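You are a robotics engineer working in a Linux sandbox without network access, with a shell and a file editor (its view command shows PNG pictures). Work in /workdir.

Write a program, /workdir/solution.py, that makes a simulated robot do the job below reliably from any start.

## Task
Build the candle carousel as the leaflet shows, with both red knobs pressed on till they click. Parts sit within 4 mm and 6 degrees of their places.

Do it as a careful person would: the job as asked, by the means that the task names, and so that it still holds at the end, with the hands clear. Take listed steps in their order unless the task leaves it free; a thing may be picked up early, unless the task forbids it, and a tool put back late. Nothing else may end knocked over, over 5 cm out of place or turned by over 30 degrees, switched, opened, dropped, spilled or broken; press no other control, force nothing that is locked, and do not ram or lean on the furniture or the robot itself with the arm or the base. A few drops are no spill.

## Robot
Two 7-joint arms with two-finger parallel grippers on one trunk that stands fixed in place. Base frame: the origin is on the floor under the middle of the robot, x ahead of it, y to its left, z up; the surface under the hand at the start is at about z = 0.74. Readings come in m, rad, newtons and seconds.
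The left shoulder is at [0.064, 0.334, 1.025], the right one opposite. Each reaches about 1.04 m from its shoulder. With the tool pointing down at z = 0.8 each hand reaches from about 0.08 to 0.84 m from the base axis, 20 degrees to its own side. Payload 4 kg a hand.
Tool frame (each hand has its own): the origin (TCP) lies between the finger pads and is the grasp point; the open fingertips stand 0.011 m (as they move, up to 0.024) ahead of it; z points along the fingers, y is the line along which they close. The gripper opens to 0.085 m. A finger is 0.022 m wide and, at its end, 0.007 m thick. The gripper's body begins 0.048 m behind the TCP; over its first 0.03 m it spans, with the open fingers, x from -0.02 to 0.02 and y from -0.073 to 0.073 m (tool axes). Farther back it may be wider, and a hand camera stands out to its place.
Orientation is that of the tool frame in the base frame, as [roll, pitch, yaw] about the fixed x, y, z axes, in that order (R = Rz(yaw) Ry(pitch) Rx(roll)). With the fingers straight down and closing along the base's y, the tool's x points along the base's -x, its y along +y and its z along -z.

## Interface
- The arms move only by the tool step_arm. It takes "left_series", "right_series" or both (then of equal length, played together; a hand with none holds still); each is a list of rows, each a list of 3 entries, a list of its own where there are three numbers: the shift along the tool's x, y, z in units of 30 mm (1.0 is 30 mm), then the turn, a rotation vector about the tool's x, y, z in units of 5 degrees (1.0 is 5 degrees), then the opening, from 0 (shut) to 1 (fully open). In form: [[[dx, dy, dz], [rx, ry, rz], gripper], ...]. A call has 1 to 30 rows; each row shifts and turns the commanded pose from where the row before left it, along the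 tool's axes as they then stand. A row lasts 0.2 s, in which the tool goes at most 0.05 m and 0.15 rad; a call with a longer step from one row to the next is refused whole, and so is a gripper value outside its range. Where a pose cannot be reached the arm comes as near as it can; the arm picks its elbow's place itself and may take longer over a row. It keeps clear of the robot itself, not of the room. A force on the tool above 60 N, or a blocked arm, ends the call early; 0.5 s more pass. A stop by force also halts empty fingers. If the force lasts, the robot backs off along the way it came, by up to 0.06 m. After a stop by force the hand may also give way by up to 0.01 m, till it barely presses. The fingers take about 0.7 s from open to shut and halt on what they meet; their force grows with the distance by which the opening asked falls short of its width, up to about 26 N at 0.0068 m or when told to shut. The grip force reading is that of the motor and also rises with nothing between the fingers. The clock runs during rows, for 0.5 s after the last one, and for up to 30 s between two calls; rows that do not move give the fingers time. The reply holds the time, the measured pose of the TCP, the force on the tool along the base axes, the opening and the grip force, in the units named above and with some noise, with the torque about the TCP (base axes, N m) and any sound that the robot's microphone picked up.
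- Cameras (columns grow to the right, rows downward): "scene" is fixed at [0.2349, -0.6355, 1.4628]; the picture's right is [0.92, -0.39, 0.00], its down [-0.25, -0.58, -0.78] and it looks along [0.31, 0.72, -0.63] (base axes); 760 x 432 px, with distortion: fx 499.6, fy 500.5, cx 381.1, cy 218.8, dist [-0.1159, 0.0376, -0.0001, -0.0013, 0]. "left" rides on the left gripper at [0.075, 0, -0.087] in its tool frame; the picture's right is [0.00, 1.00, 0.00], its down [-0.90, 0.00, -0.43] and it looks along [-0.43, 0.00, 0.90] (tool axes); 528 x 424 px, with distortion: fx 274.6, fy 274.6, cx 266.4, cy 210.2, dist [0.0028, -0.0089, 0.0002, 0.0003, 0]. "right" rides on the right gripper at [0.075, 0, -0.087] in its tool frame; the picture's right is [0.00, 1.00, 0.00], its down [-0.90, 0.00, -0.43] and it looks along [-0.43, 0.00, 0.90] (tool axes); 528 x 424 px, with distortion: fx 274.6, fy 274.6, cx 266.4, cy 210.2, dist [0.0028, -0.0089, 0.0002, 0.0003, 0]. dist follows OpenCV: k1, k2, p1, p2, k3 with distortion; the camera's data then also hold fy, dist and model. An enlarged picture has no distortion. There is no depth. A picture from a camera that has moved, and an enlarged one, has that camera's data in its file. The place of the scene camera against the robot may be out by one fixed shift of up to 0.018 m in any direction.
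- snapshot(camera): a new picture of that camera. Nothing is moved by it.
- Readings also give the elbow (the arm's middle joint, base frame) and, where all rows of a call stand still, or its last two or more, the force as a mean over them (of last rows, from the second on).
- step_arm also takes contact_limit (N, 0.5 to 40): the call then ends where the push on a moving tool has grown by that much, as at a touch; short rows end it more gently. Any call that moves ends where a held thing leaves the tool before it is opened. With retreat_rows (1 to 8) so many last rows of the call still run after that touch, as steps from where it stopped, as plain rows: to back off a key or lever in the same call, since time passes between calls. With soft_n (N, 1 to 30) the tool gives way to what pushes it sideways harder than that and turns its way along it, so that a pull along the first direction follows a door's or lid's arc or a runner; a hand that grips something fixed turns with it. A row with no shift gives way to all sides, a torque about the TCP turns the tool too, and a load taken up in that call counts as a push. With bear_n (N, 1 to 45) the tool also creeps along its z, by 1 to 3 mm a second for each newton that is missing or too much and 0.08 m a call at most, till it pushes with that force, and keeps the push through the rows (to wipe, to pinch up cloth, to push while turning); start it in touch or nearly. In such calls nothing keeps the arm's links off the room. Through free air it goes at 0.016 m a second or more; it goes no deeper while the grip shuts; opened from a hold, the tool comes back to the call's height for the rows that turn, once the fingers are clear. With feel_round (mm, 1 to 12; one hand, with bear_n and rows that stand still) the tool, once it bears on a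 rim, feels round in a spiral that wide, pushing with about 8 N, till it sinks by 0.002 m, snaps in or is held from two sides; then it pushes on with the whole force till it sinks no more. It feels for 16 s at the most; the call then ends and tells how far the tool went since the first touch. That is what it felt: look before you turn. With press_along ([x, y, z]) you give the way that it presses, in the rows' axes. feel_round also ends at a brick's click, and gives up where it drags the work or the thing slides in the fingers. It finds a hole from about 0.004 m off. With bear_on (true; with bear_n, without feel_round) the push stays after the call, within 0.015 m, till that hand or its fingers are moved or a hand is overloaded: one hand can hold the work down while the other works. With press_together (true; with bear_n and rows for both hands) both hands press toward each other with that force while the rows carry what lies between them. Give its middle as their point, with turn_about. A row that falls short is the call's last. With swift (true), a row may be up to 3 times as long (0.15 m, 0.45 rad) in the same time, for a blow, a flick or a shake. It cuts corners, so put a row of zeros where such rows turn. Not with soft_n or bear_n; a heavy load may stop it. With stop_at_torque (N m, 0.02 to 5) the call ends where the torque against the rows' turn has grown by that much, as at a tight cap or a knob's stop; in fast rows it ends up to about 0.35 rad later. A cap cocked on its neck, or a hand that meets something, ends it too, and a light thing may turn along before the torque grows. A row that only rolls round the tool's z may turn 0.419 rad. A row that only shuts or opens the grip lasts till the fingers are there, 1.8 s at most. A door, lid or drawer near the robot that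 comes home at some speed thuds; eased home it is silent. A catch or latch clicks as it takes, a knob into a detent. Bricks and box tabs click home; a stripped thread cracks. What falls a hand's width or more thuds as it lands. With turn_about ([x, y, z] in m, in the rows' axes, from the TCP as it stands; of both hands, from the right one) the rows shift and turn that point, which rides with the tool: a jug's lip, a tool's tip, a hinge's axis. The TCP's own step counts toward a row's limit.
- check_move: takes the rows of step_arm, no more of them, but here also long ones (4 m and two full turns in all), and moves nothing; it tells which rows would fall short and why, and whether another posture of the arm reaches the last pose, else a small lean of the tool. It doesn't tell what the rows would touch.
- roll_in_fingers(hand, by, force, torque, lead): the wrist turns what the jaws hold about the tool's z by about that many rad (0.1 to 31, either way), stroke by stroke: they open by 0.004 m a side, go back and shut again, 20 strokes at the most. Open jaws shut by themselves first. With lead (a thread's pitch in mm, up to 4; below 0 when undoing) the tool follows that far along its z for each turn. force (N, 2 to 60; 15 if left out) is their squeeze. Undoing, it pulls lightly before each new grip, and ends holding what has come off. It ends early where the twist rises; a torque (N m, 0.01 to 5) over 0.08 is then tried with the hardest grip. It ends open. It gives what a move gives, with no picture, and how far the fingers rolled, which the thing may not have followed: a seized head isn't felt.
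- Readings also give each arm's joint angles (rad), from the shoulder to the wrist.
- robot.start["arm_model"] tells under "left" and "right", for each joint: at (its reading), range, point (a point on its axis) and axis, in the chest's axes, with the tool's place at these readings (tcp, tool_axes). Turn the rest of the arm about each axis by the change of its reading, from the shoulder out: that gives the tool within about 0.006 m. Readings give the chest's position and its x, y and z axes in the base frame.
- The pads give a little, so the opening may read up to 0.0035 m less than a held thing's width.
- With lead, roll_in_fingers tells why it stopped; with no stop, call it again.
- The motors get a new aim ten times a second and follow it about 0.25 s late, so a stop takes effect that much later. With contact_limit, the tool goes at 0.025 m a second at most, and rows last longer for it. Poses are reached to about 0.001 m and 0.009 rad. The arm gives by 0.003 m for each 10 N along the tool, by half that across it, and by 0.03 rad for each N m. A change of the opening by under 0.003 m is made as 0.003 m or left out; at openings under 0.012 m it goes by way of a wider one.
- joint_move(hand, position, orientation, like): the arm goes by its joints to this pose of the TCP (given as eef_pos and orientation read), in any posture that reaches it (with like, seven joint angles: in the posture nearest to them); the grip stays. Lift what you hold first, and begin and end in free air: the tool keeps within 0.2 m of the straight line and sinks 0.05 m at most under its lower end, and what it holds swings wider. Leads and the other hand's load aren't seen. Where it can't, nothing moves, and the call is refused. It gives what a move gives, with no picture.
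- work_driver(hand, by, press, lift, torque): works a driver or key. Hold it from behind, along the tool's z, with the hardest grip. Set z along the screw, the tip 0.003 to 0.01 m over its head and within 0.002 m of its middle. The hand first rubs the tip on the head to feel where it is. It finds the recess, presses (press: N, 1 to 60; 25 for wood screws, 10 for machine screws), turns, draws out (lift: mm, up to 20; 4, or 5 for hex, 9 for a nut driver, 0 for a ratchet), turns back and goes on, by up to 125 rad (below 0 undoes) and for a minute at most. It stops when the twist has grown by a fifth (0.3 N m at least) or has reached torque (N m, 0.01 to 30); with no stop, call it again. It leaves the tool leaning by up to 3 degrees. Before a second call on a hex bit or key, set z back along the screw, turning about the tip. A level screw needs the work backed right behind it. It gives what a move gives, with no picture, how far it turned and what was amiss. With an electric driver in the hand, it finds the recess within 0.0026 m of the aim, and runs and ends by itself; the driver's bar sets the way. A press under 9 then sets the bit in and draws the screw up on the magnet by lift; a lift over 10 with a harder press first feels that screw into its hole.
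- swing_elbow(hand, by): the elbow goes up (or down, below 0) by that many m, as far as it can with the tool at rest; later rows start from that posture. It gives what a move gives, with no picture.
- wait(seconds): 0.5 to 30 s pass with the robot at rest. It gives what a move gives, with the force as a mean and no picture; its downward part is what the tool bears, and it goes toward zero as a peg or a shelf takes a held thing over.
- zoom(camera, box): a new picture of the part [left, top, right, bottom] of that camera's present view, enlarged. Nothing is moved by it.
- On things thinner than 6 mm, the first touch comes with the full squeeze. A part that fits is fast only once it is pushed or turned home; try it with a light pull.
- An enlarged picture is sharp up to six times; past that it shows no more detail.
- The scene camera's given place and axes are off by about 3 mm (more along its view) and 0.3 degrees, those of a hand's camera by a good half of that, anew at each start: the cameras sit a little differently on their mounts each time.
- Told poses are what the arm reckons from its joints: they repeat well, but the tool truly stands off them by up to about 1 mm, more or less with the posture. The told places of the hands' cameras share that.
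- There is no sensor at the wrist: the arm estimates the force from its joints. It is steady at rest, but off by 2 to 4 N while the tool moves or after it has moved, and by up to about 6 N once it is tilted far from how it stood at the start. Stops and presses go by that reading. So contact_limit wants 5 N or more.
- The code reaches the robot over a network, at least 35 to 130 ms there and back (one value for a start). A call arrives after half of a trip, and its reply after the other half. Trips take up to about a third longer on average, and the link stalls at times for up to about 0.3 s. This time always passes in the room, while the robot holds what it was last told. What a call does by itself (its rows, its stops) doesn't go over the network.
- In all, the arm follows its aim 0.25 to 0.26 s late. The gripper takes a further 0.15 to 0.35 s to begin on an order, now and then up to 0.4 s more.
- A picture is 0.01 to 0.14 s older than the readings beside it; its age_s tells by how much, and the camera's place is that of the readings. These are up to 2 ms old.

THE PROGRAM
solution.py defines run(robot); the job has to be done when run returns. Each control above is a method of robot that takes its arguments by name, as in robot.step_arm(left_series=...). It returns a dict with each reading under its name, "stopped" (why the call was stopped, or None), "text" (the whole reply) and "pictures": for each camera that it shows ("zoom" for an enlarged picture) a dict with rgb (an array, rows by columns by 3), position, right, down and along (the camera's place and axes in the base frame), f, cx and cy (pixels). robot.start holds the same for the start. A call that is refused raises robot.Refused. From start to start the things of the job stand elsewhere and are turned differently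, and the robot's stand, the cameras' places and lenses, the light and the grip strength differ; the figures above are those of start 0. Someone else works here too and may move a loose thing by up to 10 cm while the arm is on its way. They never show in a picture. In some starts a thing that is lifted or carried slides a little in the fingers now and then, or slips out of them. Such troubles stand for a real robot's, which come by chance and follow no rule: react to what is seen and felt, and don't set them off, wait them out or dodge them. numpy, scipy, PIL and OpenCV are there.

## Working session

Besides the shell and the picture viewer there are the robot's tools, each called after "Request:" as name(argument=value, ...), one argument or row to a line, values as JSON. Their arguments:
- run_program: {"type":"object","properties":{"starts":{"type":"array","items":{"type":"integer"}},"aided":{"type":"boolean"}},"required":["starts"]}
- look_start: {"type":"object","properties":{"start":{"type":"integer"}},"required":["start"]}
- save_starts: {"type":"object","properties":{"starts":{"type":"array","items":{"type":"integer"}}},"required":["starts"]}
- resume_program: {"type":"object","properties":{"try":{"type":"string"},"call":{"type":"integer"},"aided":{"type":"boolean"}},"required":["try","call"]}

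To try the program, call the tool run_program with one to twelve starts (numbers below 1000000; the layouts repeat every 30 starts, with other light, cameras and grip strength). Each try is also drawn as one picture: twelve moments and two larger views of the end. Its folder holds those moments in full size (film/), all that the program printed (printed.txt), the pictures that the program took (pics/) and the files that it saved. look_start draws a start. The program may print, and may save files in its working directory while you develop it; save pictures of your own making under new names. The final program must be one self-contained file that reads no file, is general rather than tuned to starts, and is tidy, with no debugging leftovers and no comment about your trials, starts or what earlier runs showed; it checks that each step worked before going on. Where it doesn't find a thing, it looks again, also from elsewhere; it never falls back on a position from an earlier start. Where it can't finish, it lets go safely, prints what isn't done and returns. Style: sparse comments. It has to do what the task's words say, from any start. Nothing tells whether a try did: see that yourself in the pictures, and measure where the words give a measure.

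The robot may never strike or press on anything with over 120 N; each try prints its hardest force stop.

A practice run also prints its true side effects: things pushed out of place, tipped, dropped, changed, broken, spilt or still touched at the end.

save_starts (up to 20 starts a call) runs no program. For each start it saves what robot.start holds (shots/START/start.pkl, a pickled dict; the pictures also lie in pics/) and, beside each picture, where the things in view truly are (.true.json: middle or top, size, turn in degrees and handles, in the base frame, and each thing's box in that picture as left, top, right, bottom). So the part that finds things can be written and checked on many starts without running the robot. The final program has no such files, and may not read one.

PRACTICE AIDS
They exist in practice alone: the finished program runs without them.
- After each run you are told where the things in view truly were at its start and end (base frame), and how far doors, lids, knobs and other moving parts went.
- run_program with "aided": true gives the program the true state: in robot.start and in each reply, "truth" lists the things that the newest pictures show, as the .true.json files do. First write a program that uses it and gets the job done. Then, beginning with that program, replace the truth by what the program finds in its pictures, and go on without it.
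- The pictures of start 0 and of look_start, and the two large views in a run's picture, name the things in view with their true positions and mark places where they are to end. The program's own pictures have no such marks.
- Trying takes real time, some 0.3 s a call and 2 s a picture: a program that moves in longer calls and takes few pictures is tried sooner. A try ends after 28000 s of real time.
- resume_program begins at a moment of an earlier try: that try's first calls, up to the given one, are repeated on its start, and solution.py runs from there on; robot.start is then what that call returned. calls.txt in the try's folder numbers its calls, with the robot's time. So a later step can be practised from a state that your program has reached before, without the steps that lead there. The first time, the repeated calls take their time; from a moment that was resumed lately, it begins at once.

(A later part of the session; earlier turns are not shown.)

```bash
cd /workdir; cat src/c_models.py src/d_vision.py
```

```text
# ---------------------------------------------------------------- shapes of the parts

RED, GREEN, WOOD, WHITE, DARK, ANY, ORANGE, BARE = range(8)


class Shape:
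    """A part as turned pieces and prisms, in mm about the middle of its underside."""

    def __init__(self, name, middle):
        self.name, self.middle = name, middle * MM
        self.bands = np.zeros((0, 6))
        self.solids = []
        self.edges = np.zeros((0, 14))
        self.skin = np.zeros((0, 7))

    @property
    def colours(self):
        return [colour for colour in range(ANY) if colour in self.skin[:, 6]]

    def add_edges(self, P, tangent, before, after, convex, sharp, keep=None):
        rows = np.column_stack(np.broadcast_arrays(*P.T, *np.transpose(tangent), *np.transpose(before),
                                                   *np.transpose(after), convex, sharp))
        self.edges = np.vstack([self.edges, rows if keep is None else rows[keep(P / MM)]])

    def add_skin(self, P, normal, colour):
        self.skin = np.vstack([self.skin, np.column_stack(np.broadcast_arrays(*P.T, *np.transpose(normal), colour))])

    @staticmethod
    def spokes(radius, spacing):
        n = max(8, int(2 * math.pi * radius / spacing))
        a = np.arange(n) * 2 * math.pi / n
        return np.column_stack([np.cos(a), np.sin(a), 0 * a])

    def turn(self, profile, at=(0, 0), keep=None, spacing=4 * MM):
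        """profile: (radius, height, colour of the band that follows) from below, round the outside, to the top."""
        centre = np.array([*at, 0]) * MM
        rz = np.array([p[:2] for p in profile]) * MM
        step = np.diff(rz, axis=0)
        normals = unit(step[:, ::-1] * [1, -1])
        colours = []
        for i, (a, b, n) in enumerate(zip(rz, rz[1:], normals)):
            colours.append(profile[i][2] if len(profile[i]) > 2 else colours[-1])
            self.bands = np.vstack([self.bands, [*centre[:2], *a, *b]])
            count = math.ceil(norm(b - a) / spacing)
            for r, z in a + np.outer((np.arange(count) + 0.5) / count, b - a):
                out = self.spokes(r, spacing)
                self.add_skin(centre + r * out + z * UP, n[0] * out + n[1] * UP, colours[-1])
            if i and a[0] > 0:
                m, out = normals[i - 1], self.spokes(a[0], min(2 * MM + a[0] / 50, a[0] / 6))
                sharp = m @ n < math.cos(40 * DEG) or colours[-1] != colours[-2]
                self.add_edges(centre + a[0] * out + a[1] * UP, np.cross(UP, out), m[0] * out + m[1] * UP,
                               n[0] * out + n[1] * UP, m[0] * n[1] - m[1] * n[0] > 0, sharp, keep)
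        return self

    def hole(self, x, y, z, radius, facing=1):
        out = self.spokes(radius, radius / 7)
        P = (np.array([x, y, z]) + radius * out) * MM
        self.add_edges(P, np.cross(UP, out), facing * UP, facing * UP, False, True)
        return self

    def plate(self, corners, thickness, colour, place=np.eye(4), keep=None):
        """A convex plate; its corners run anticlockwise in the x-y plane of place."""
        corners = apply(place, np.column_stack([corners, np.zeros(len(corners))]) * MM)
        up, thickness = place[:3, 2], thickness * MM
        runs = np.roll(corners, -1, axis=0) - corners
        sides = unit(np.cross(runs, up))
        limits = (sides * corners).sum(1)
        self.solids.append((np.vstack([sides, up, -up]), np.append(limits, [up @ corners[0] + thickness, -up @ corners[0]])))
        grid = apply(place, np.mgrid[-120:121:5, -120:121:5, 0:1].reshape(3, -1).T * MM)
        for face, lift in ((-up, 0), (up, thickness)):
            self.add_skin(grid[(grid @ sides.T < limits - MM).all(1)] + lift * up, face, colour)
            for corner, run, side in zip(corners, runs, sides):
                count = math.ceil(norm(run) / (2 * MM))
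                P = corner + lift * up + np.outer((np.arange(count) + 0.5) / count, run)
                self.add_edges(P, unit(run), face, side, True, True, keep)
                self.add_skin(P[::2], side, ANY)
        return self

    def outline(self, eye):
        """Points and directions of the edges that face an eye, and the points lifted off the surface."""
        P, tangent, before, after = (self.edges[:, i:i + 3] for i in (0, 3, 6, 9))
        a, b = ((eye - P) * before).sum(1) > 0, ((eye - P) * after).sum(1) > 0
        shown = np.where(a & b, self.edges[:, 13], (a != b) * self.edges[:, 12]) > 0
        found = [(P[shown], tangent[shown], unit(before + after + 0.01 * unit(eye - P))[shown])]
        for x, y, r0, z0, r1, z1 in self.bands:
            length, rho = math.hypot(r1 - r0, z1 - z0), math.hypot(eye[0] - x, eye[1] - y)
            nr, nz = (z1 - z0) / length, (r0 - r1) / length
            offset = nr * r0 + nz * (z0 - eye[2])
            if nr > 0 and abs(offset) < nr * rho:
                count = math.ceil(length / (1.5 * MM))
                t = (np.arange(count)[:, None] + 0.5) / count
                for side in (-1, 1):
                    out = level(heading(eye - [x, y, 0]) + side * math.acos(offset / (nr * rho)))
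                    start, run = np.array([x, y, z0]) + r0 * out, (r1 - r0) * out + (z1 - z0) * UP
                    found.append((start + t * run, np.tile(run / length, (count, 1)), np.tile(nr * out + nz * UP, (count, 1))))
        P, tangent, normal = map(np.vstack, zip(*found))
        return P, tangent, P + 0.3 * MM * normal

    def hides(self, P, eye):
        """Which points the shape hides from an eye."""
        x, y, r0, z0, r1, z1 = self.bands.T[:, :, None]
        rise = np.where(abs(z1 - z0) < 1e-6, 1e-5, z1 - z0)
        d, slope = eye - P, (r1 - r0) / rise
        px, py, r = P[:, 0] - x, P[:, 1] - y, r0 + slope * (P[:, 2] - z0)
        a = d[:, 0] ** 2 + d[:, 1] ** 2 - (slope * d[:, 2]) ** 2
        b = px * d[:, 0] + py * d[:, 1] - r * slope * d[:, 2]
        with np.errstate(invalid="ignore", divide="ignore"):
            root = np.sqrt(b * b - a * (px * px + py * py - r * r))
            t = (np.array([root, -root]) - b) / a
            along = (P[:, 2] + t * d[:, 2] - z0) / rise
            hidden = ((t > 0) & (t < 1) & (along >= 0) & (along <= 1)).any((0, 1))
            for normals, limits in self.solids:
                speed = d @ normals.T
                t = (limits - P @ normals.T) / speed
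                hidden |= np.where(speed < 0, t, 0).max(1, initial=0) < np.where(speed > 0, t, 1).min(1, initial=1)
        return hidden


class Thing:
    def __init__(self, shape, pose):
        self.shape, self.pose = shape, pose

    def moved(self, D):
        return Thing(self.shape, D @ self.pose)

    def at(self, height):
        return apply(self.pose, height * UP)

    @property
    def middle(self):
        return self.at(self.shape.middle)

    @property
    def points(self):
        return apply(self.pose, self.shape.skin[:, :3])

    def hides(self, P, eye):
        T = inverse(self.pose)
        return self.shape.hides(apply(T, P), apply(T, eye))


def rectangle(length, width):
    return np.array([[-1, -1], [1, -1], [1, 1], [-1, 1]]) * [length / 2, width / 2]


def arc(radius, middle, first, last, count):
    return [(math.sqrt(radius ** 2 - (z - middle) ** 2), z) for z in np.linspace(first, last, count)]


BASE_TOP, POST_X, RING_X, RING_Y = 0.020, 0.075, 0.052, -0.062
DISC_TOP, POCKET_Y, POCKET_DEPTH = 0.028, 0.030, 0.0065
SHOULDER, SPINDLE_TOP, SOCKET, NOSE = 0.133, 0.184, 0.013, 0.040
BRIDGE_TOP, BLOCK_TOP, HUB_DEPTH = 0.010, 0.022, 0.017

BASE = Shape("base", 20).turn([(0, 0, WOOD), (104, 0), (106, 2), (106, 20), (0, 20)], spacing=6 * MM)
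BASE.hole(0, 0, 20, 3.15).hole(0, 0, 20, 8)
TURNTABLE = Shape("turntable", 28).turn([(0, 0, ANY), (2, 0), (3, 2), (3, 13), (11, 13), (11, 18, WOOD), (48, 18), (48, 28),
                                     (3, 28), (3, 180), (0.8, 184), (0, 184)])
BRIDGE = Shape("bridge", 8).plate(rectangle(150, 22), 10, WOOD, keep=lambda P: abs(abs(P[:, 0]) - 40) < 28)
BRIDGE.turn([(0, 0, WOOD), (16, 0), (16, 10), (0, 10)], keep=lambda P: abs(P[:, 1]) > 11).hole(0, 0, 10, 3.5)
for _side in (-1, 1):
    BASE.turn([(22.7, 20, ANY), (22.7, 26), (21.1, 26), (19.4, 23.5), (19.4, 20)], at=(52 * _side, -62)).hole(75 * _side, 0, 20, 5.15)
    TURNTABLE.hole(0, 30 * _side, 28, 10.5)
    BRIDGE.turn([(0, 0, WOOD), (13, 0), (13, 10), (0, 10)], at=(75 * _side, 0),
                keep=lambda P: (abs(P[:, 1]) > 11) | (abs(P[:, 0]) > 75)).hole(75 * _side, 0, 10, 4.3)
_FOOT = [(0, 0, ANY), (9, 0), (10, 1)]
TREE = Shape("tree", 22).turn(_FOOT + [(10, 9, GREEN), (14.5, 9), (8, 27), (12, 27), (5.5, 43), (8.5, 43), (0.5, 62), (0, 62)],
                          spacing=3 * MM)
SNOWMAN = Shape("snowman", 19).turn(
    _FOOT + [(10, 9), (9, 9, WHITE)] + arc(13.5, 19, 11.5, 27.5, 7) + [(7.8, 30, RED), (9, 30), (9, 33), (7.6, 33, WHITE)]
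    + arc(9.7, 39, 35, 43.5, 5) + [(7, 45.5, DARK), (10.5, 45.5), (10.5, 47), (7, 47), (7, 58), (0, 58)], spacing=3 * MM)
TEALIGHT = Shape("tealight", 16).turn([(0, 0, ANY), (18.3, 0), (18.8, 16, WHITE), (0, 16)])
PILLAR = Shape("pillar", 75).turn([(0, 0, WOOD), (3.5, 0), (5, 2), (5, 13), (9.5, 13), (9.5, 25), (6.5, 29), (9, 35), (6.6, 41),
                               (8, 58), (8, 90), (6.6, 105), (9, 111), (6.5, 117), (9.5, 121), (9.5, 133), (4, 133),
                               (4, 150), (2.4, 153), (0, 153)])
KNOB = Shape("knob", 11).turn([(0, 0, RED), (8.4, 0), (10.2, 2.5), (10.9, 6), (10.9, 13), (10.1, 16), (8.1, 19), (4.7, 21.2), (0, 22.2)],
                          spacing=2.5 * MM).hole(0, 0, 0, 5.3, facing=-1)
FAN = Shape("fan", 42).turn([(0, 0, ANY), (14.9, 0), (14.9, 30, WOOD), (8.9, 32, RED), (8.9, 46), (6, 50), (0, 50)], spacing=3 * MM)
for _blade in range(8):
    FAN.plate([(12, -4.1), (76, -19.6), (83, -13.8), (85, 0), (83, 13.8), (76, 19.6), (12, 4.1)], 2, WOOD,
              frame(24.5 * MM * UP, rot_z(_blade * math.pi / 4) @ rot([25.5 * DEG, 0, 0])) @ frame(-2 * MM * UP),
              keep=lambda P: np.hypot(P[:, 0], P[:, 1]) > 17)
BLOCK = Shape("block", 22).plate(rectangle(230, 60), 22, WOOD)


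# ---------------------------------------------------------------- measuring in pictures

UNITS = np.array([MM, MM, MM, DEG, DEG, DEG])


class View:
    def __init__(self, picture, arm):
        self.arm, self.tool = arm, arm.pose
        self.rgb = picture["rgb"]
        self.f, self.centre = picture["f"], np.array([picture["cx"], picture["cy"]])
        axes = Rotation.from_matrix(np.column_stack([picture[k] for k in ("right", "down", "along")])).as_matrix()
        self.told = frame(picture["position"], axes)
        self.hand = hand_boxes(arm.width)[:7] + np.array([[-1.5], [1.5]]) * MM
        self.tones = (self.rgb.astype(np.float32) / 255) ** 2.2
        self.blurred, self.grains = {}, {}

    @property
    def camera(self):
        return shifted(self.told @ self.arm.camera_error, self.arm.offset)

    def project(self, P):
        """Pixels of points, and the size of a pixel there."""
        Q = apply(inverse(self.camera), P)
        size = np.maximum(Q[..., 2], 0.01) / self.f
        return Q[..., :2] / size[..., None] + self.centre, size

    def rays(self, uv):
        d = (np.asarray(uv, float) - self.centre) / self.f
        return np.concatenate([d, np.ones_like(d[..., :1])], -1) @ self.camera[:3, :3].T

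    def at_height(self, uv, z):
        eye, d = self.camera[:3, 3], self.rays(uv)
        return eye + d * ((z - eye[2]) / d[..., 2])[..., None]

    def sees(self, P, things=()):
        """Which points are in the picture and hidden neither by the hand nor by the things."""
        uv, eye = self.project(P)[0], self.camera[:3, 3]
        seen = ((uv > 2) & (uv < np.array(self.rgb.shape[1::-1]) - 3)).all(1)
        tool = inverse(self.tool)
        seen[seen] = ~boxes_hide(self.hand, apply(tool, P[seen]), apply(tool, eye))
        for thing in things:
            if seen.any():
                seen[seen] = ~thing.hides(P[seen], eye)
        return seen

    def edges_of(self, things, others):
        """Visible edge points of things and their normals in the picture."""
        found = []
        for thing in things:
            P, tangent, lifted = thing.shape.outline(apply(inverse(thing.pose), self.camera[:3, 3]))
            found.append([apply(thing.pose, Q) for Q in (P, P + 1e-4 * tangent, lifted)])
        P, ahead, lifted = map(np.vstack, zip(*found))
        seen = self.sees(lifted, [*things, *others])
        run = self.project(ahead[seen])[0] - self.project(P[seen])[0]
        return P[seen], unit(run[:, ::-1] * [1, -1])

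    def pixels(self, P):
        uv = np.rint(self.project(P)[0]).astype(int)
        return uv[..., 1].clip(0, self.rgb.shape[0] - 1), uv[..., 0].clip(0, self.rgb.shape[1] - 1)

    def sample(self, picture, P):
        return picture[self.pixels(P)]

    @cached_property
    def logs(self):
        """Logarithms of red to green, of green, and of blue to green."""
        logs = np.log(cv2.GaussianBlur(self.rgb.astype(np.float32), (0, 0), 0.7) + 8)
        return logs - logs[..., 1:2] * np.float32([1, 0, 1])

    @cached_property
    def colours(self):
        """How much each pixel is of each colour, judged against the table near it."""
        tones = self.logs - self.arm.table_colour
        table = expit((0.12 - abs(tones[..., 0]) - abs(tones[..., 2])) / 0.02) * (abs(tones[..., 1]) < 0.5)
        coarse = cv2.resize(np.dstack([tones * table[..., None], table]), None, fx=0.125, fy=0.125, interpolation=cv2.INTER_AREA)
        near = cv2.resize(cv2.GaussianBlur(coarse, (0, 0), self.f / 70), self.rgb.shape[1::-1])
        r, light, b = np.moveaxis(tones - near[..., :3] / (near[..., 3:] + 0.03), -1, 0)
        warmth = r - b
        pale = expit((self.rgb.max(-1) - np.float32(222)) / 6) * expit((light + warmth - 0.2) / 0.04) * expit((0.3 - r - b) / 0.05)
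        wood = expit((warmth - 0.27) / 0.04) * expit((-b - 0.1) / 0.03) * expit((r - 0.03) / 0.04) * expit((0.5 - r - b) / 0.08)
        plain = expit((0.4 - warmth) / 0.04) * expit((r + 0.1) / 0.03)
        maps = {RED: expit((r + b - 0.35) / 0.08),
                GREEN: expit((-r - 0.12) / 0.04) * expit((-b - 0.15) / 0.05),
                WOOD: np.maximum(wood, 0.8 * pale),
                WHITE: plain * expit((light + 1.5 * warmth - 0.17) / 0.05) * expit((light + 0.25) / 0.1),
                DARK: plain * expit((warmth - 0.04) / 0.025) * expit((-light - 0.2) / 0.1),
                ANY: 0 * r,
                ORANGE: expit((warmth - 0.7) / 0.08) * expit((0.45 - r - b) / 0.08),
                BARE: table}
        return np.dstack([maps[colour] for colour in range(8)])

    @cached_property
    def clear(self):
        """Which pixels lie inside the picture and off the hand."""
        mask = np.zeros(self.rgb.shape[:2], np.uint8)
        mask[1:-1, 1:-1] = 1
        for corners in box_corners(self.hand).reshape(-1, 8, 3):
            self.blot(mask, apply(self.tool, corners), 0)
        return mask

    def blot(self, mask, P, value):
        cv2.fillConvexPoly(mask, cv2.convexHull(np.rint(self.project(P)[0]).clip(-9999, 9999).astype(np.int32)), value)

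    def grain(self, blur):
        """The direction of the edge at each pixel as the cosine and sine of twice its angle, shorter where it is faint."""
        blur = 2 ** (round(2 * math.log2(np.clip(blur, 0.7, 8))) / 2)
        if blur not in self.grains:
            smooth = cv2.GaussianBlur(np.sqrt(self.rgb.astype(np.float32) / 255), (0, 0), blur)
            du, dv = (cv2.Sobel(smooth, -1, k, 1 - k, scale=blur / 3) for k in (1, 0))
            uu, uv, vv = ((a * b).sum(-1) for a, b in ((du, du), (du, dv), (dv, dv)))
            self.grains[blur] = np.dstack([uu - vv, 2 * uv]) * (self.clear / (uu + vv + 0.08 ** 2))[..., None]
        return self.grains[blur]

    def contrast(self, uv, normal, offsets, blur):
        """Strength of an edge, 0 to 1, and its raw slope, at offsets across each point."""
        blur = round(blur, 1)
        if blur not in self.blurred:
            self.blurred[blur] = cv2.GaussianBlur(self.tones, (0, 0), blur)
        step = max(1.0, blur)
        tangent = normal[:, ::-1] * [1, -1]
        at = uv[:, None] + offsets[:, None] * normal[:, None]

        def tone(shift):
            grid = (at + shift[:, None]).astype(np.float32)
            return cv2.remap(self.blurred[blur], grid, None, cv2.INTER_LINEAR, borderMode=cv2.BORDER_REPLICATE)
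        a, b = (sum(tone(step * (side * normal + k * tangent)) for k in (-1.5, 0, 1.5)) / 3 for side in (-1, 1))
        contrast = (((a + 0.004) ** 0.22 - (b + 0.004) ** 0.22) ** 2).sum(-1)
        return contrast / (contrast + 0.05 ** 2), np.linalg.norm(a - b, axis=-1)

    def match(self, P, normal, spread):
        """For each edge point the offset (m) to the likeliest edge within about spread, and its strength."""
        uv, size = self.project(P)
        window = max(spread / np.median(size), 1.0)
        blur = float(np.clip(window / 4, 0.7, 2.0))
        step = max(0.5, window / 8)
        offsets = np.arange(-math.ceil(2.5 * window / step), math.ceil(2.5 * window / step) + 1) * step
        strength, slope = self.contrast(uv, normal, offsets, blur)
        left, mid, right = slope[:, :-2], slope[:, 1:-1], slope[:, 2:]
        merit = strength[:, 1:-1] * ((mid >= left) & (mid > right))
        best = (merit * np.exp(-0.5 * (offsets[1:-1] / window) ** 2)).argmax(1)
        left, mid, right, merit = (a[np.arange(len(P)), best] for a in (left, mid, right, merit))
        fraction = np.clip(0.5 * (left - right) / np.minimum(left - 2 * mid + right, -1e-6), -0.5, 0.5)
        return (offsets[best + 1] + fraction * step) * size, merit


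def motion(F, twist):
    """The motion that shifts and turns the frame F along and about its own axes."""
    return F @ frame(twist[:3], rot(twist[3:])) @ inverse(F)


def guess(things, views, give, F, others):
    """The motion, among many within about give, that lays a group's outline best on the edges in the views."""
    give, random = np.array(give) * UNITS, np.random.default_rng(0)
    outlines = []
    for view in views:
        P, normal = view.edges_of(things, others)
        if len(P) >= 8:
            pick = random.permutation(len(P))[:100]
            x, y = normal[pick].T
            outlines.append((view, apply(inverse(F), P[pick]), np.column_stack([x * x - y * y, 2 * x * y]), np.median(view.project(P)[1])))
    twists = np.zeros((1, 6))
    for scale in (1, 0.4, 0.16, 0.07) if outlines else ():
        twists = np.vstack([twists, np.resize(twists, (480, 6)) + scale * give * random.normal(size=(480, 6))])
        turns = Rotation.from_rotvec(twists[:, 3:]).as_matrix()
        merit = -0.008 * ((twists / give) ** 2).sum(1)
        for view, P, bearing, pixel in outlines:
            moved = apply(F, P @ turns.transpose(0, 2, 1) + twists[:, None, :3])
            along = (view.sample(view.grain(0.25 * scale * give[:3].max() / pixel), moved) * bearing).sum(-1)
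            merit += np.maximum(along, 0).sum(1) / sum(len(outline[1]) for outline in outlines)
        twists = twists[np.argsort(-merit)[:12]]
    return motion(F, twists[0])


def fit(things, views, give, F=None, others=(), spread=2 * MM):
    """Fits a rigid group to the edges in the views. give: how far (mm, degrees) it may be off along and about F's axes.

    Returns the motion that brings it there and the share of its outline that the pictures bear out."""
    F = things[0].pose if F is None else F
    give = np.array(give) * UNITS
    twist, support = np.zeros(6), 0.0
    for spread in np.geomspace(spread, 0.2 * MM, 8):
        A, b = np.diag(give ** -2.0), -twist / give ** 2
        borne, total = 0.0, 0
        group = [thing.moved(motion(F, twist)) for thing in things]
        for view in views:
            P, normal = view.edges_of(group, others)
            if len(P) < 8:
                continue
            offset, merit = view.match(P, normal, spread)
            size = view.project(P)[1]
            pixel, camera = float(np.median(size)), view.camera
            N = normal @ camera[:3, :2].T
            N = N - camera[:3, 2] * ((N * (P - camera[:3, 3])).sum(1) / (size * view.f))[:, None]
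            J = np.hstack([N @ F[:3, :3], np.cross(P - F[:3, 3] - F[:3, :3] @ twist[:3], N) @ F[:3, :3]])
            weight = merit / (1 + (offset / max(spread, pixel)) ** 2)
            weight *= min(1, 40 / len(P)) / (max(0.15 * MM, 0.5 * pixel) ** 2 + (spread / 3) ** 2)
            A, b = A + J.T @ (J * weight[:, None]), b + J.T @ (weight * offset)
            borne += ((merit > 0.25) & (abs(offset) < max(0.45 * MM, 1.2 * pixel))).sum()
            total += len(P)
        twist, support = twist + np.linalg.solve(A, b), (borne + 3) / (total + 6)
    return motion(F, twist), support


def align(things, views, give, F, others=()):
    """Like fit, but from farther off."""
    D = guess(things, views, give, F, others)
    for spread in (2 * MM, MM):
        step, support = fit([thing.moved(D) for thing in things], views, give, F, others, spread)
        D = step @ D
    return D, support


def calibrate(arm, views, base):
    """Finds from views of the base how the camera sits on its mount and how far the arm misjudges its place."""
    marks = np.array([level(a) * 0.09 + BASE_TOP * UP for a in np.arange(4) * math.pi / 2])
    seen = []
    for view in views:
        D, support = align([base], [view], (6, 6, 4, 1, 1, 3), frame(base.middle))
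        if support > 0.75:
            seen.append((view.told, apply(inverse(view.camera) @ D @ base.pose, marks)))
    if len(seen) < 4:
        raise Trouble("the base is not seen well enough to check the camera")

    flat = frame([*base.pose[:2, 3], TABLE], rot_z(heading(base.pose[:3, 0])))

    def unpack(x):
        return frame(x[:3] * MM, rot(x[3:6] * MM)), flat @ frame(x[6:9] * MM, rot(x[9:] * MM))

    def residual(x):
        error, T = unpack(x)
        misses = [(apply(told @ error, P) - apply(T, marks)).ravel() / (0.6 * MM) for told, P in seen]
        return np.concatenate(misses + [x[:3] / 1.5, x[3:6] / 3, x[8:11] / [1.0, 2, 2]])
    result = least_squares(residual, np.zeros(12), loss="soft_l1")
    if np.sqrt(np.mean(result.fun ** 2)) > 1.5:
        raise Trouble("the views of the base do not agree")
    arm.camera_error, T = unpack(result.x)
    arm.adjust(flat[:3, 3] - T[:3, 3])
    return frame(flat[:3, 3], rot_z(heading(T[:3, 0])))
```

```bash
cd /workdir; cat src/e_find.py src/f_plan.py
```

```text
# ---------------------------------------------------------------- finding the parts

ROUND = (TREE, SNOWMAN, TEALIGHT, PILLAR, KNOB)
FLAT, SEATED = (5, 5, 0.001, 0.001, 0.001, 3), (0.7, 0.7, 0.7, 0.3, 0.3, 2)
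LEANING, ASKEW, FALLEN = (5, 5, 4, 2, 2, 5), (3, 3, 3, 7, 7, 5), (5, 5, 4, 6, 6, 6)
LYING = {TURNTABLE: 107, TREE: 103, SNOWMAN: 90, TEALIGHT: 90, PILLAR: 90, KNOB: 90}
SURE = 0.27
SURE_FROM_AFAR = {SNOWMAN: 0.35, TEALIGHT: 0.4, BLOCK: 0.36}


def resting(shape, lean, azimuth, floor):
    """A pose of the shape over the origin in which it touches a floor."""
    R = rot_z(azimuth) @ rot_y(lean)
    return frame((floor - (shape.edges[:, :3] @ R[2]).min()) * UP, R)


def rests(shape, fallen, floor):
    """The poses in which a shape may be found: as it is laid out, or as it may lie after a fall."""
    def ring(lean, count, span=360):
        return [resting(shape, lean * DEG, a * DEG, floor) for a in np.arange(count) * span / count]
    if shape in (BRIDGE, BLOCK):
        return ring(0, 30, 180)
    if shape is FAN:
        return ring(0, 8, 45)
    if shape is TURNTABLE:
        upright = ring(0, 1) + ring(21, 8) + [frame((floor - 0.02) * UP)]
    else:
        upright = ring(0, 1)
    return upright + (ring(LYING[shape], 36 if shape in (TURNTABLE, PILLAR) else 16) if fallen and shape in LYING else [])


def likeness(shape, T, shifts, views, known):
    """For each shift of a pose, how well the colours on and around the shape agree with the views."""
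    pick = np.random.default_rng(0).permutation(len(shape.skin))[:260]
    P, N, colour = apply(T, shape.skin[pick, :3]), shape.skin[pick, 3:6] @ T[:3, :3].T, shape.skin[pick, 6].astype(int)
    main = np.bincount(colour[colour != ANY]).argmax()
    sums = np.zeros((2, 2, len(shifts)))
    for view, free in zip(views, known):
        near = view.sample(view.clear, apply(T, shape.middle * UP) + shifts) > 0
        if len(shifts) == 1:
            near[0] = True
        facing = (N * unit(view.camera[:3, 3] - P - shifts[near, None])).sum(-1)
        for side, Q, weight in ((0, P, (colour != ANY) * np.maximum(facing - 0.2, 0)),
                                (1, P + 5 * MM * N, 1.0 * (abs(facing) < 0.45))):
            use = weight.any(0)
            v, u = view.pixels(Q[use] + shifts[near, None])
            value = 1 - view.colours[v, u, main] if side else view.colours[v, u, colour[use]]
            weight = weight[:, use] * view.clear[v, u]
            sums[side][:, near] += [(weight * np.where(free[v, u], value, 0.5 * value + 0.35 * side)).sum(1), weight.sum(1)]
    on, around = (sums[:, 0] + [[0], [1]]) / (sums[:, 1] + 2)
    return on * (0.6 + 0.4 * around)


def unclaimed(view, things):
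    """Which pixels show none of the things."""
    mask = np.ones(view.rgb.shape[:2], np.uint8)
    for thing in things:
        uv, size = view.project(thing.points)
        shown = ((uv > -20) & (uv < np.array(mask.shape[::-1]) + 20)).all(1)
        for centre, radius in zip(np.rint(uv[shown]).astype(int).tolist(), np.ceil(3.5 * MM / size[shown]).tolist()):
            cv2.circle(mask, centre, int(radius), 0, -1)
    return mask > 0


def outline_score(things, views, others, spread):
    scores = [np.zeros(1)]
    for view in views:
        P, normal = view.edges_of(things, others)
        if len(P):
            offset, merit = view.match(P, normal, spread)
            scores.append(merit * np.exp(-0.5 * (offset / spread) ** 2))
    return np.concatenate(scores).mean()


def with_spin(thing, views, others, period, step):
    """The thing turned about its axis till its holes and rings lie on those in the views."""
    tries = [Thing(thing.shape, thing.pose @ frame(R=rot_z(a))) for a in np.arange(0, period, step)]
    return max(tries, key=lambda t: outline_score([t], views, others, 2 * MM))


def with_spindle(turntable, views):
    """The turntable leant about its disc till its spindle lies on a thin rod in the views."""
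    def rod_score(root, top):
        P = root[..., None, :] + (top - root)[:, None] * np.linspace(0.15, 0.97, 16)[:, None]
        total, count = 0, 8
        for view in views:
            side = 6 * MM * unit(np.cross((top - root)[:, None], view.camera[:3, 3] - P))
            left, middle, right = (view.sample(view.logs, P + k * side) for k in (-1, 0, 1))
            contrast = np.minimum(*(abs(middle - flank).sum(-1) for flank in (left, right)))
            shown = view.sample(view.clear, P)
            total, count = total + (shown * contrast / (contrast + 0.3)).sum(1), count + shown.sum(1)
        return total / count

    root, axis, length = turntable.at(DISC_TOP), turntable.pose[:3, 2], SPINDLE_TOP - DISC_TOP
    square = np.mgrid[-1:1:65j, -1:1:65j, 0:1].reshape(3, -1).T
    tops = root + length * unit(UP + 0.65 * square) @ swing(UP, UP if axis[2] > 0.5 else axis).T
    top = tops[rod_score(root, tops).argmax()]
    R = swing(axis, top - root)
    return Thing(TURNTABLE, turned(turntable.pose, R, root))


def with_nose(snowman, view, others):
    """The snowman turned till its nose, which points along its -y, lies on the orange in a view from above."""
    spins = np.arange(0, 360, 2) * DEG
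    P = apply(snowman.pose, [[r * MM * level(a - math.pi / 2) + NOSE * UP for r in (11, 11.5, 12, 12.5)] for a in spins])
    orange = view.sample(view.colours[..., ORANGE], P).mean(1) * view.sees(P[:, -1], others)
    if orange.max() < 0.2:
        raise Trouble("the snowman's nose is not seen")
    off = wrap(spins - spins[orange.argmax()])
    spin = spins[orange.argmax()] + np.average(off, weights=orange * (abs(off) < 20 * DEG))
    return Thing(SNOWMAN, snowman.pose @ frame(R=rot_z(spin)))


def unspun(found, before):
    """A fitted thing without the spin that a round outline cannot show."""
    if found.shape in ROUND:
        R = before.pose[:3, :3]
        return Thing(found.shape, frame(found.pose[:3, 3], swing(R[:, 2], found.pose[:3, 2]) @ R))
    return found


def settle(thing, views, others, give=None):
    """Fits a loose thing, leaving it the freedom that its way of resting allows."""
    upright = thing.pose[2, 2] > 0.9999 and thing.shape is not TURNTABLE
    give = give or (FLAT if upright else LEANING if thing.pose[2, 2] > 0.7 else FALLEN)
    D, support = align([thing], views, give, frame(thing.middle), others)
    return unspun(thing.moved(D), thing), support


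def recheck(thing, views, others, give=None, enough=0.65):
    """Fits a thing as it should rest, or askew where that is clearly better."""
    found, support = settle(thing, views, others, give)
    if support < enough and thing.pose[2, 3] > TABLE + 3 * MM:
        askew, more = settle(thing, views, others, ASKEW)
        if more > support + 0.06:
            return askew, more
    return found, support


def apart(a, b):
    return norm(a.middle - b.middle)


def coincides(thing, others):
    return any(other.shape is thing.shape and apart(thing, other) < 0.012 for other in others)


def verify(thing, views, others, known):
    """Fits a thing from near its pose; also returns how sure it is that the thing is there (0 to 1)."""
    thing, support = settle(thing, views, others)
    if coincides(thing, others):
        return thing, 0.0
    return thing, support * likeness(thing.shape, thing.pose, np.zeros((1, 3)), views, known)[0]


def oriented(thing, views, others):
    """A thing found by its colour, turned the way that its finer features show."""
    if thing.shape is TURNTABLE:
        return with_spin(with_spindle(thing, views), views, others, math.pi, 12 * DEG)
    if thing.shape is BASE:
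        return with_spin(settle(thing, views, others)[0], views, others, 2 * math.pi, 5 * DEG)
    return thing


def search(shape, views, others, area, fallen=False, floor=TABLE, hints=(), ruled_out=()):
    """The likeliest place of a shape among the other things, and how sure that is."""
    known = [unclaimed(view, others) for view in views]
    tinted = [free * view.colours[..., shape.colours].max(-1) for view, free in zip(views, known)]
    step = 7 * MM if shape in (BASE, BLOCK) else 4 * MM
    grid = np.mgrid[area[0]:area[1]:step, area[2]:area[3]:step, 0:1].reshape(3, -1).T
    candidates, seeds = [], {}
    for T in rests(shape, fallen, floor):
        core = apply(T, shape.middle * UP)
        height = round(core[2], 3)
        if height not in seeds:
            P = grid + height * UP
            shown = [view.sample(view.clear, P) for view in views]
            votes = sum(seen * view.sample(tint, P) for view, seen, tint in zip(views, shown, tinted))
            seeds[height] = grid[votes > 0.3 * sum(shown) + 0.1]
        shifts = seeds[height] - core * [1, 1, 0]
        if len(shifts):
            scores = likeness(shape, T, shifts, views, known)
            for _ in range(10):
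                i = scores.argmax()
                candidates.append((scores[i], shifted(T, shifts[i])))
                scores[np.linalg.norm(shifts - shifts[i], axis=1) < 0.015] = 0
    candidates.sort(key=lambda c: -c[0])
    best, tried = (None, 0.0), []
    for score, T in [(1.0, T) for T in hints] + candidates:
        thing = Thing(shape, T)
        if score < max(best[1], SURE) or best[1] > 0.6 or len(tried) >= 10 + len(hints):
            break
        if not any(apart(thing, other) < 0.015 and angle(T[:3, 2], other.pose[:3, 2]) < 0.2 for other in tried):
            tried.append(thing)
            found, sure = verify(oriented(thing, views, others), views, others, known)
            if sure > best[1] and not coincides(found, ruled_out):
                best = found, sure
    return best


# ---------------------------------------------------------------- planning

class Grip:
    """How a part is held and seated, in mm: where the pads touch, how low they may reach, how wide it is there,
    how far it goes into its seat, how far above the seat it is let go and how far the jaws shut on it."""

    def __init__(self, height, floor, width, entry, drop=0.0, period=15, shut=0.0):
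        self.height, self.floor, self.width = height * MM, floor * MM, width * MM
        self.entry, self.drop, self.shut = entry * MM, drop * MM, shut * MM
        self.spins = np.arange(0, 360, period) * DEG


GRIPS = {TURNTABLE: Grip(168, 148, 6, 13), SNOWMAN: Grip(19, 9.5, 27, 6.5, 0.5, 360), TREE: Grip(27, 18, 24, 6.5, 0.5),
         TEALIGHT: Grip(12, 5.5, 38, 6, 2, shut=34.5), PILLAR: Grip(127, 113, 19, 13), BRIDGE: Grip(5, 1.2, 22, 51, 0.5, 180),
         KNOB: Grip(10, 2.5, 22, 10, 2), FAN: Grip(40, 32.5, 17.8, 17, 0, 45), BLOCK: Grip(12, 3, 60, 0)}
AZIMUTHS = np.arange(0, 360, 15) * DEG
FALLEN_HEIGHTS = {TURNTABLE: (0.075, 0.12), PILLAR: (0.019, 0.074, 0.127)}
HANDLES = {BRIDGE: (-0.04, 0.04), BLOCK: (-0.09, -0.045, 0, 0.045, 0.09)}


def opening_for(part):
    width = GRIPS[part.shape].width
    return max(width + 13 * MM, 28 * MM) if part.pose[2, 2] > 0.7 else width + 9 * MM


def holds(part):
    """Tool poses in the part's frame by which it can be picked up as it rests and then be set down."""
    grip, up = GRIPS[part.shape], part.pose[2, :3]
    fallen, flipped = up[2] < 0.7, up[2] < -0.5
    if part.shape in HANDLES:
        places = [(a, x) for a in (0, math.pi) for x in HANDLES[part.shape]]
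    else:
        places = [(a + (heading(up) if up[2] < 0.999 else 0), 0) for a in AZIMUTHS]
    if flipped:
        ways = [(part.shape.edges[:, 2].max() - grip.height, tilt) for tilt in (105, 120, 135, 150, 180)]
    elif fallen:
        ways = [(height, tilt) for height in FALLEN_HEIGHTS.get(part.shape, [grip.height]) for tilt in (45, 52, 60, 75, 90)]
    else:
        ways = [(grip.height, tilt) for tilt in (0, 15, 25, 35, 45)]
    for height, tilt in sorted({(height, side * tilt * DEG) for height, tilt in ways for side in (-1, 1)}):
        shifts = np.array([0, -2.5, 2.5, -5, 5] if fallen else [np.clip(10 * math.sin(tilt), -5, 5)]) * MM
        # The hand's lean when the part is set down, and the room under the pads then.
        lean = tilt - flipped * math.copysign(math.pi / 2, tilt)
        under = (grip.width / 2 if flipped else height) - (1.2 * MM - grip.drop if fallen else grip.floor)
        under = under - 11 * MM * abs(math.sin(lean)) + shifts * math.sin(lean)
        seated = under / math.cos(lean) if abs(lean) < 80 * DEG else math.inf
        for azimuth, x in places:
            R, contact = pointing(azimuth, tilt), np.array([x, 0, height])
            rise = up @ R
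            if rise[2] < -0.6 and abs(rise[1]) < (0.15 if fallen else 0.6):
                free = apply(part.pose, contact)[2] - TABLE - 1.2 * MM - shifts * rise[0]
                depths = (free - 11 * MM * abs(rise[0]) - (opening_for(part) / 2 + 7 * MM) * abs(rise[1])) / -rise[2]
                depths = np.minimum(np.minimum(depths, seated), 18 * MM)
                i = depths.argmax()
                if depths[i] > 2 * MM:
                    yield frame(contact - R @ [shifts[i], 0, fingertip(grip.width) - depths[i]], R)


def is_down(part):
    """Whether a part has fallen over and can be stood up on the table."""
    return part.pose[2, 2] < 0.8 and part.shape not in (TURNTABLE, PILLAR)


def attitudes(part, righted):
    """Ways to set a part down: as it rests now or, if righted, a step nearer to upright."""
    shape, up = part.shape, part.pose[2, :3]
    if shape is PILLAR or (righted and up[2] < -0.5 and shape in LYING):
        R = rot_y(LYING[shape] * DEG) @ rot_z(math.pi - heading(up))
    elif righted or up[2] > 0.99:
        return [rot_z(a - math.pi / 2) for a in (AZIMUTHS if righted else GRIPS[shape].spins)]
    else:
        R = part.pose[:3, :3]
    return [rot_z(a) @ R for a in AZIMUTHS[::2]]


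def standing(shape, R, spot):
    """The pose of a shape that touches the table, turned by R, with its middle over a spot."""
    x, y = (spot - R[:, 2] * shape.middle)[:2]
    return frame([x, y, TABLE - (shape.edges[:, :3] @ R[2]).min()], R)


def backed(T, distance):
    """A tool pose drawn back upward, within the plane between the fingers."""
    return shifted(T, distance * unit(UP - T[2, 1] * T[:3, 1]))


class Room:
    """What a hand and its load must keep clear of: the things, the table, the leaflets, the wall and the idle hand."""

    def __init__(self, things, wall):
        ridge = np.linspace([LEAFLETS_X, -0.7, LEAFLETS_TOP], [LEAFLETS_X, 0.9, LEAFLETS_TOP], 160)
        self.points, self.wall = np.vstack([ridge] + [thing.points for thing in things]), wall
        self.tree = cKDTree(self.points)
        self.costs = {}

    def bounds(self, arm, P):
        x, y, z = P.T
        idle = np.maximum.reduce([x - 0.57, y * SIDE[arm.name] + 0.36, 0.98 - z])
        return np.minimum.reduce([z - TABLE, np.maximum(LEAFLETS_X - x, z - LEAFLETS_TOP), self.wall - y, idle])

    def clearance(self, arm, T, opening):
        """The least distance of the fingers and of the rest of the hand from anything."""
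        boxes = hand_boxes(opening)
        P = apply(inverse(T), self.points)
        P = P[(abs(P - [0.02, 0, -0.15]) < [0.115, 0.11, 0.21]).all(1)]
        d = self.bounds(arm, apply(T, box_corners(boxes))).reshape(-1, 8).min(1)
        if len(P):
            d = np.minimum(d, box_distance(boxes, P).min(1))
        return d[:6].min(), d[6:].min()

    def crowding(self, arm, T, opening):
        """The cost of coming down to a pose; infinite where the hand would touch something."""
        key = arm.name, opening, (T.round(4) + 0.0).tobytes()
        if key not in self.costs:
            cost = 0.0
            for height, least in ((0, 0.8 * MM), (0.02, 2 * MM), (0.05, 3 * MM), (0.09, 3 * MM), (0.2, 3 * MM)):
                fingers, body = self.clearance(arm, backed(T, height), opening)
                if fingers < least or body < 5 * MM:
                    cost = math.inf
                    break
                cost = max(cost, max(0, 1 - body / 0.03) ** 2 + (max(0, 1 - fingers / 0.01) ** 2 if height else 0))
            self.costs[key] = cost
        return self.costs[key]

    def leeway(self, arm, T, load):
        least = min(self.clearance(arm, T, arm.opening if load is None else arm.width))
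        if load is not None:
            P = apply(T, load)
            least = min(least, self.bounds(arm, P).min(), self.tree.query(P, distance_upper_bound=0.03)[0].min())
        return least

    def route(self, arm, goal, lowest, load=None):
        """Legs that lead up, across and down to the goal; load: points of what is held, in the tool frame."""
        start = arm.commanded
        ends = [(T[:2, 3], min(2 * MM, self.leeway(arm, T, load) - MM)) for T in (start, goal)]

        def passable(path):
            return all(arm.slack(T)[0] > 0.03 and self.leeway(arm, T, load) >
                       min(14 * MM, *(margin + 0.4 * norm(T[:2, 3] - end) for end, margin in ends)) for T in path)
        for height in np.arange(lowest, max(lowest, 1.12) + MM, 0.02):
            A, B = (arm.within_reach(shifted(T, max(0, height - T[2, 3]) * UP)) for T in (start, goal))
            if passable(path_through([start, A], 0.02, 0.1) + path_through([goal, B], 0.02, 0.1)):
                direct = arm.sweep(A, B)
                for detour in (0, 0.07, 0.14):
                    bulge = detour * np.sin(np.linspace(0, math.pi, len(direct) + 1)[1:])
                    across = [shifted(T, [-out, 0, 0]) for T, out in zip(direct, bulge)]
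                    if passable(across):
                        return [A], across, [goal]
        raise Trouble(f"the {arm.name} hand finds no free way")


def strain(arm, T):
    """The cost of working at a pose near the arm's limits, and the wrist's roll there."""
    slack, roll = arm.slack(T)
    if slack > 0.12:
        slack = min(slack, arm.slack(backed(T, 0.07))[0])
    return (max(0, 1.4 - 3 * slack) ** 2 if slack > 0.12 else math.inf), roll


def cheapest(options, complaint):
    """The rest of the option whose first entry, its cost, is least."""
    cost, *rest = min(options, key=lambda option: option[0], default=(math.inf,))
    if cost == math.inf:
        raise Trouble(complaint)
    return rest


class Move:
    """One carry: which arm, its pose in the part's frame, and the index of the goal."""

    def __init__(self, cost, arm, hold, goal):
        self.cost, self.arm, self.hold, self.goal = cost, arm, hold, goal


def plan(arms, part, goals, room, ways=None, extra=lambda arm, hold, goal: 0.0):
    """The easiest way to take a part to one of the goal poses with a single grasp, or None."""
    opening, options, strains = opening_for(part), [], {}
    for hold in holds(part) if ways is None else ways:
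        lean = (angle(-hold[:3, 2], UP) / (40 * DEG)) ** 2 + 0.7 * (hold[2, 0] > 0.2)
        for arm in arms:
            effort, roll = strain(arm, part.pose @ hold)
            for index, goal in enumerate(goals if effort < math.inf else ()):
                T = goal @ hold
                key = arm.name, (T.round(4) + 0.0).tobytes()
                if key not in strains:
                    strains[key] = strain(arm, T)
                cost = 0.4 * lean + effort + strains[key][0] + 0.08 * abs(strains[key][1] - roll)
                if cost < math.inf:
                    options.append(Move(cost + extra(arm, hold, index), arm, hold, index))
    best = Move(math.inf, None, None, None)
    for move in sorted(options, key=lambda m: m.cost):
        if move.cost >= best.cost:
            break
        for pose in (part.pose, goals[move.goal]):
            if move.cost < best.cost:
                move.cost += room.crowding(move.arm, pose @ move.hold, opening)
        best = min(best, move, key=lambda m: m.cost)
    return best if best.arm else None
```

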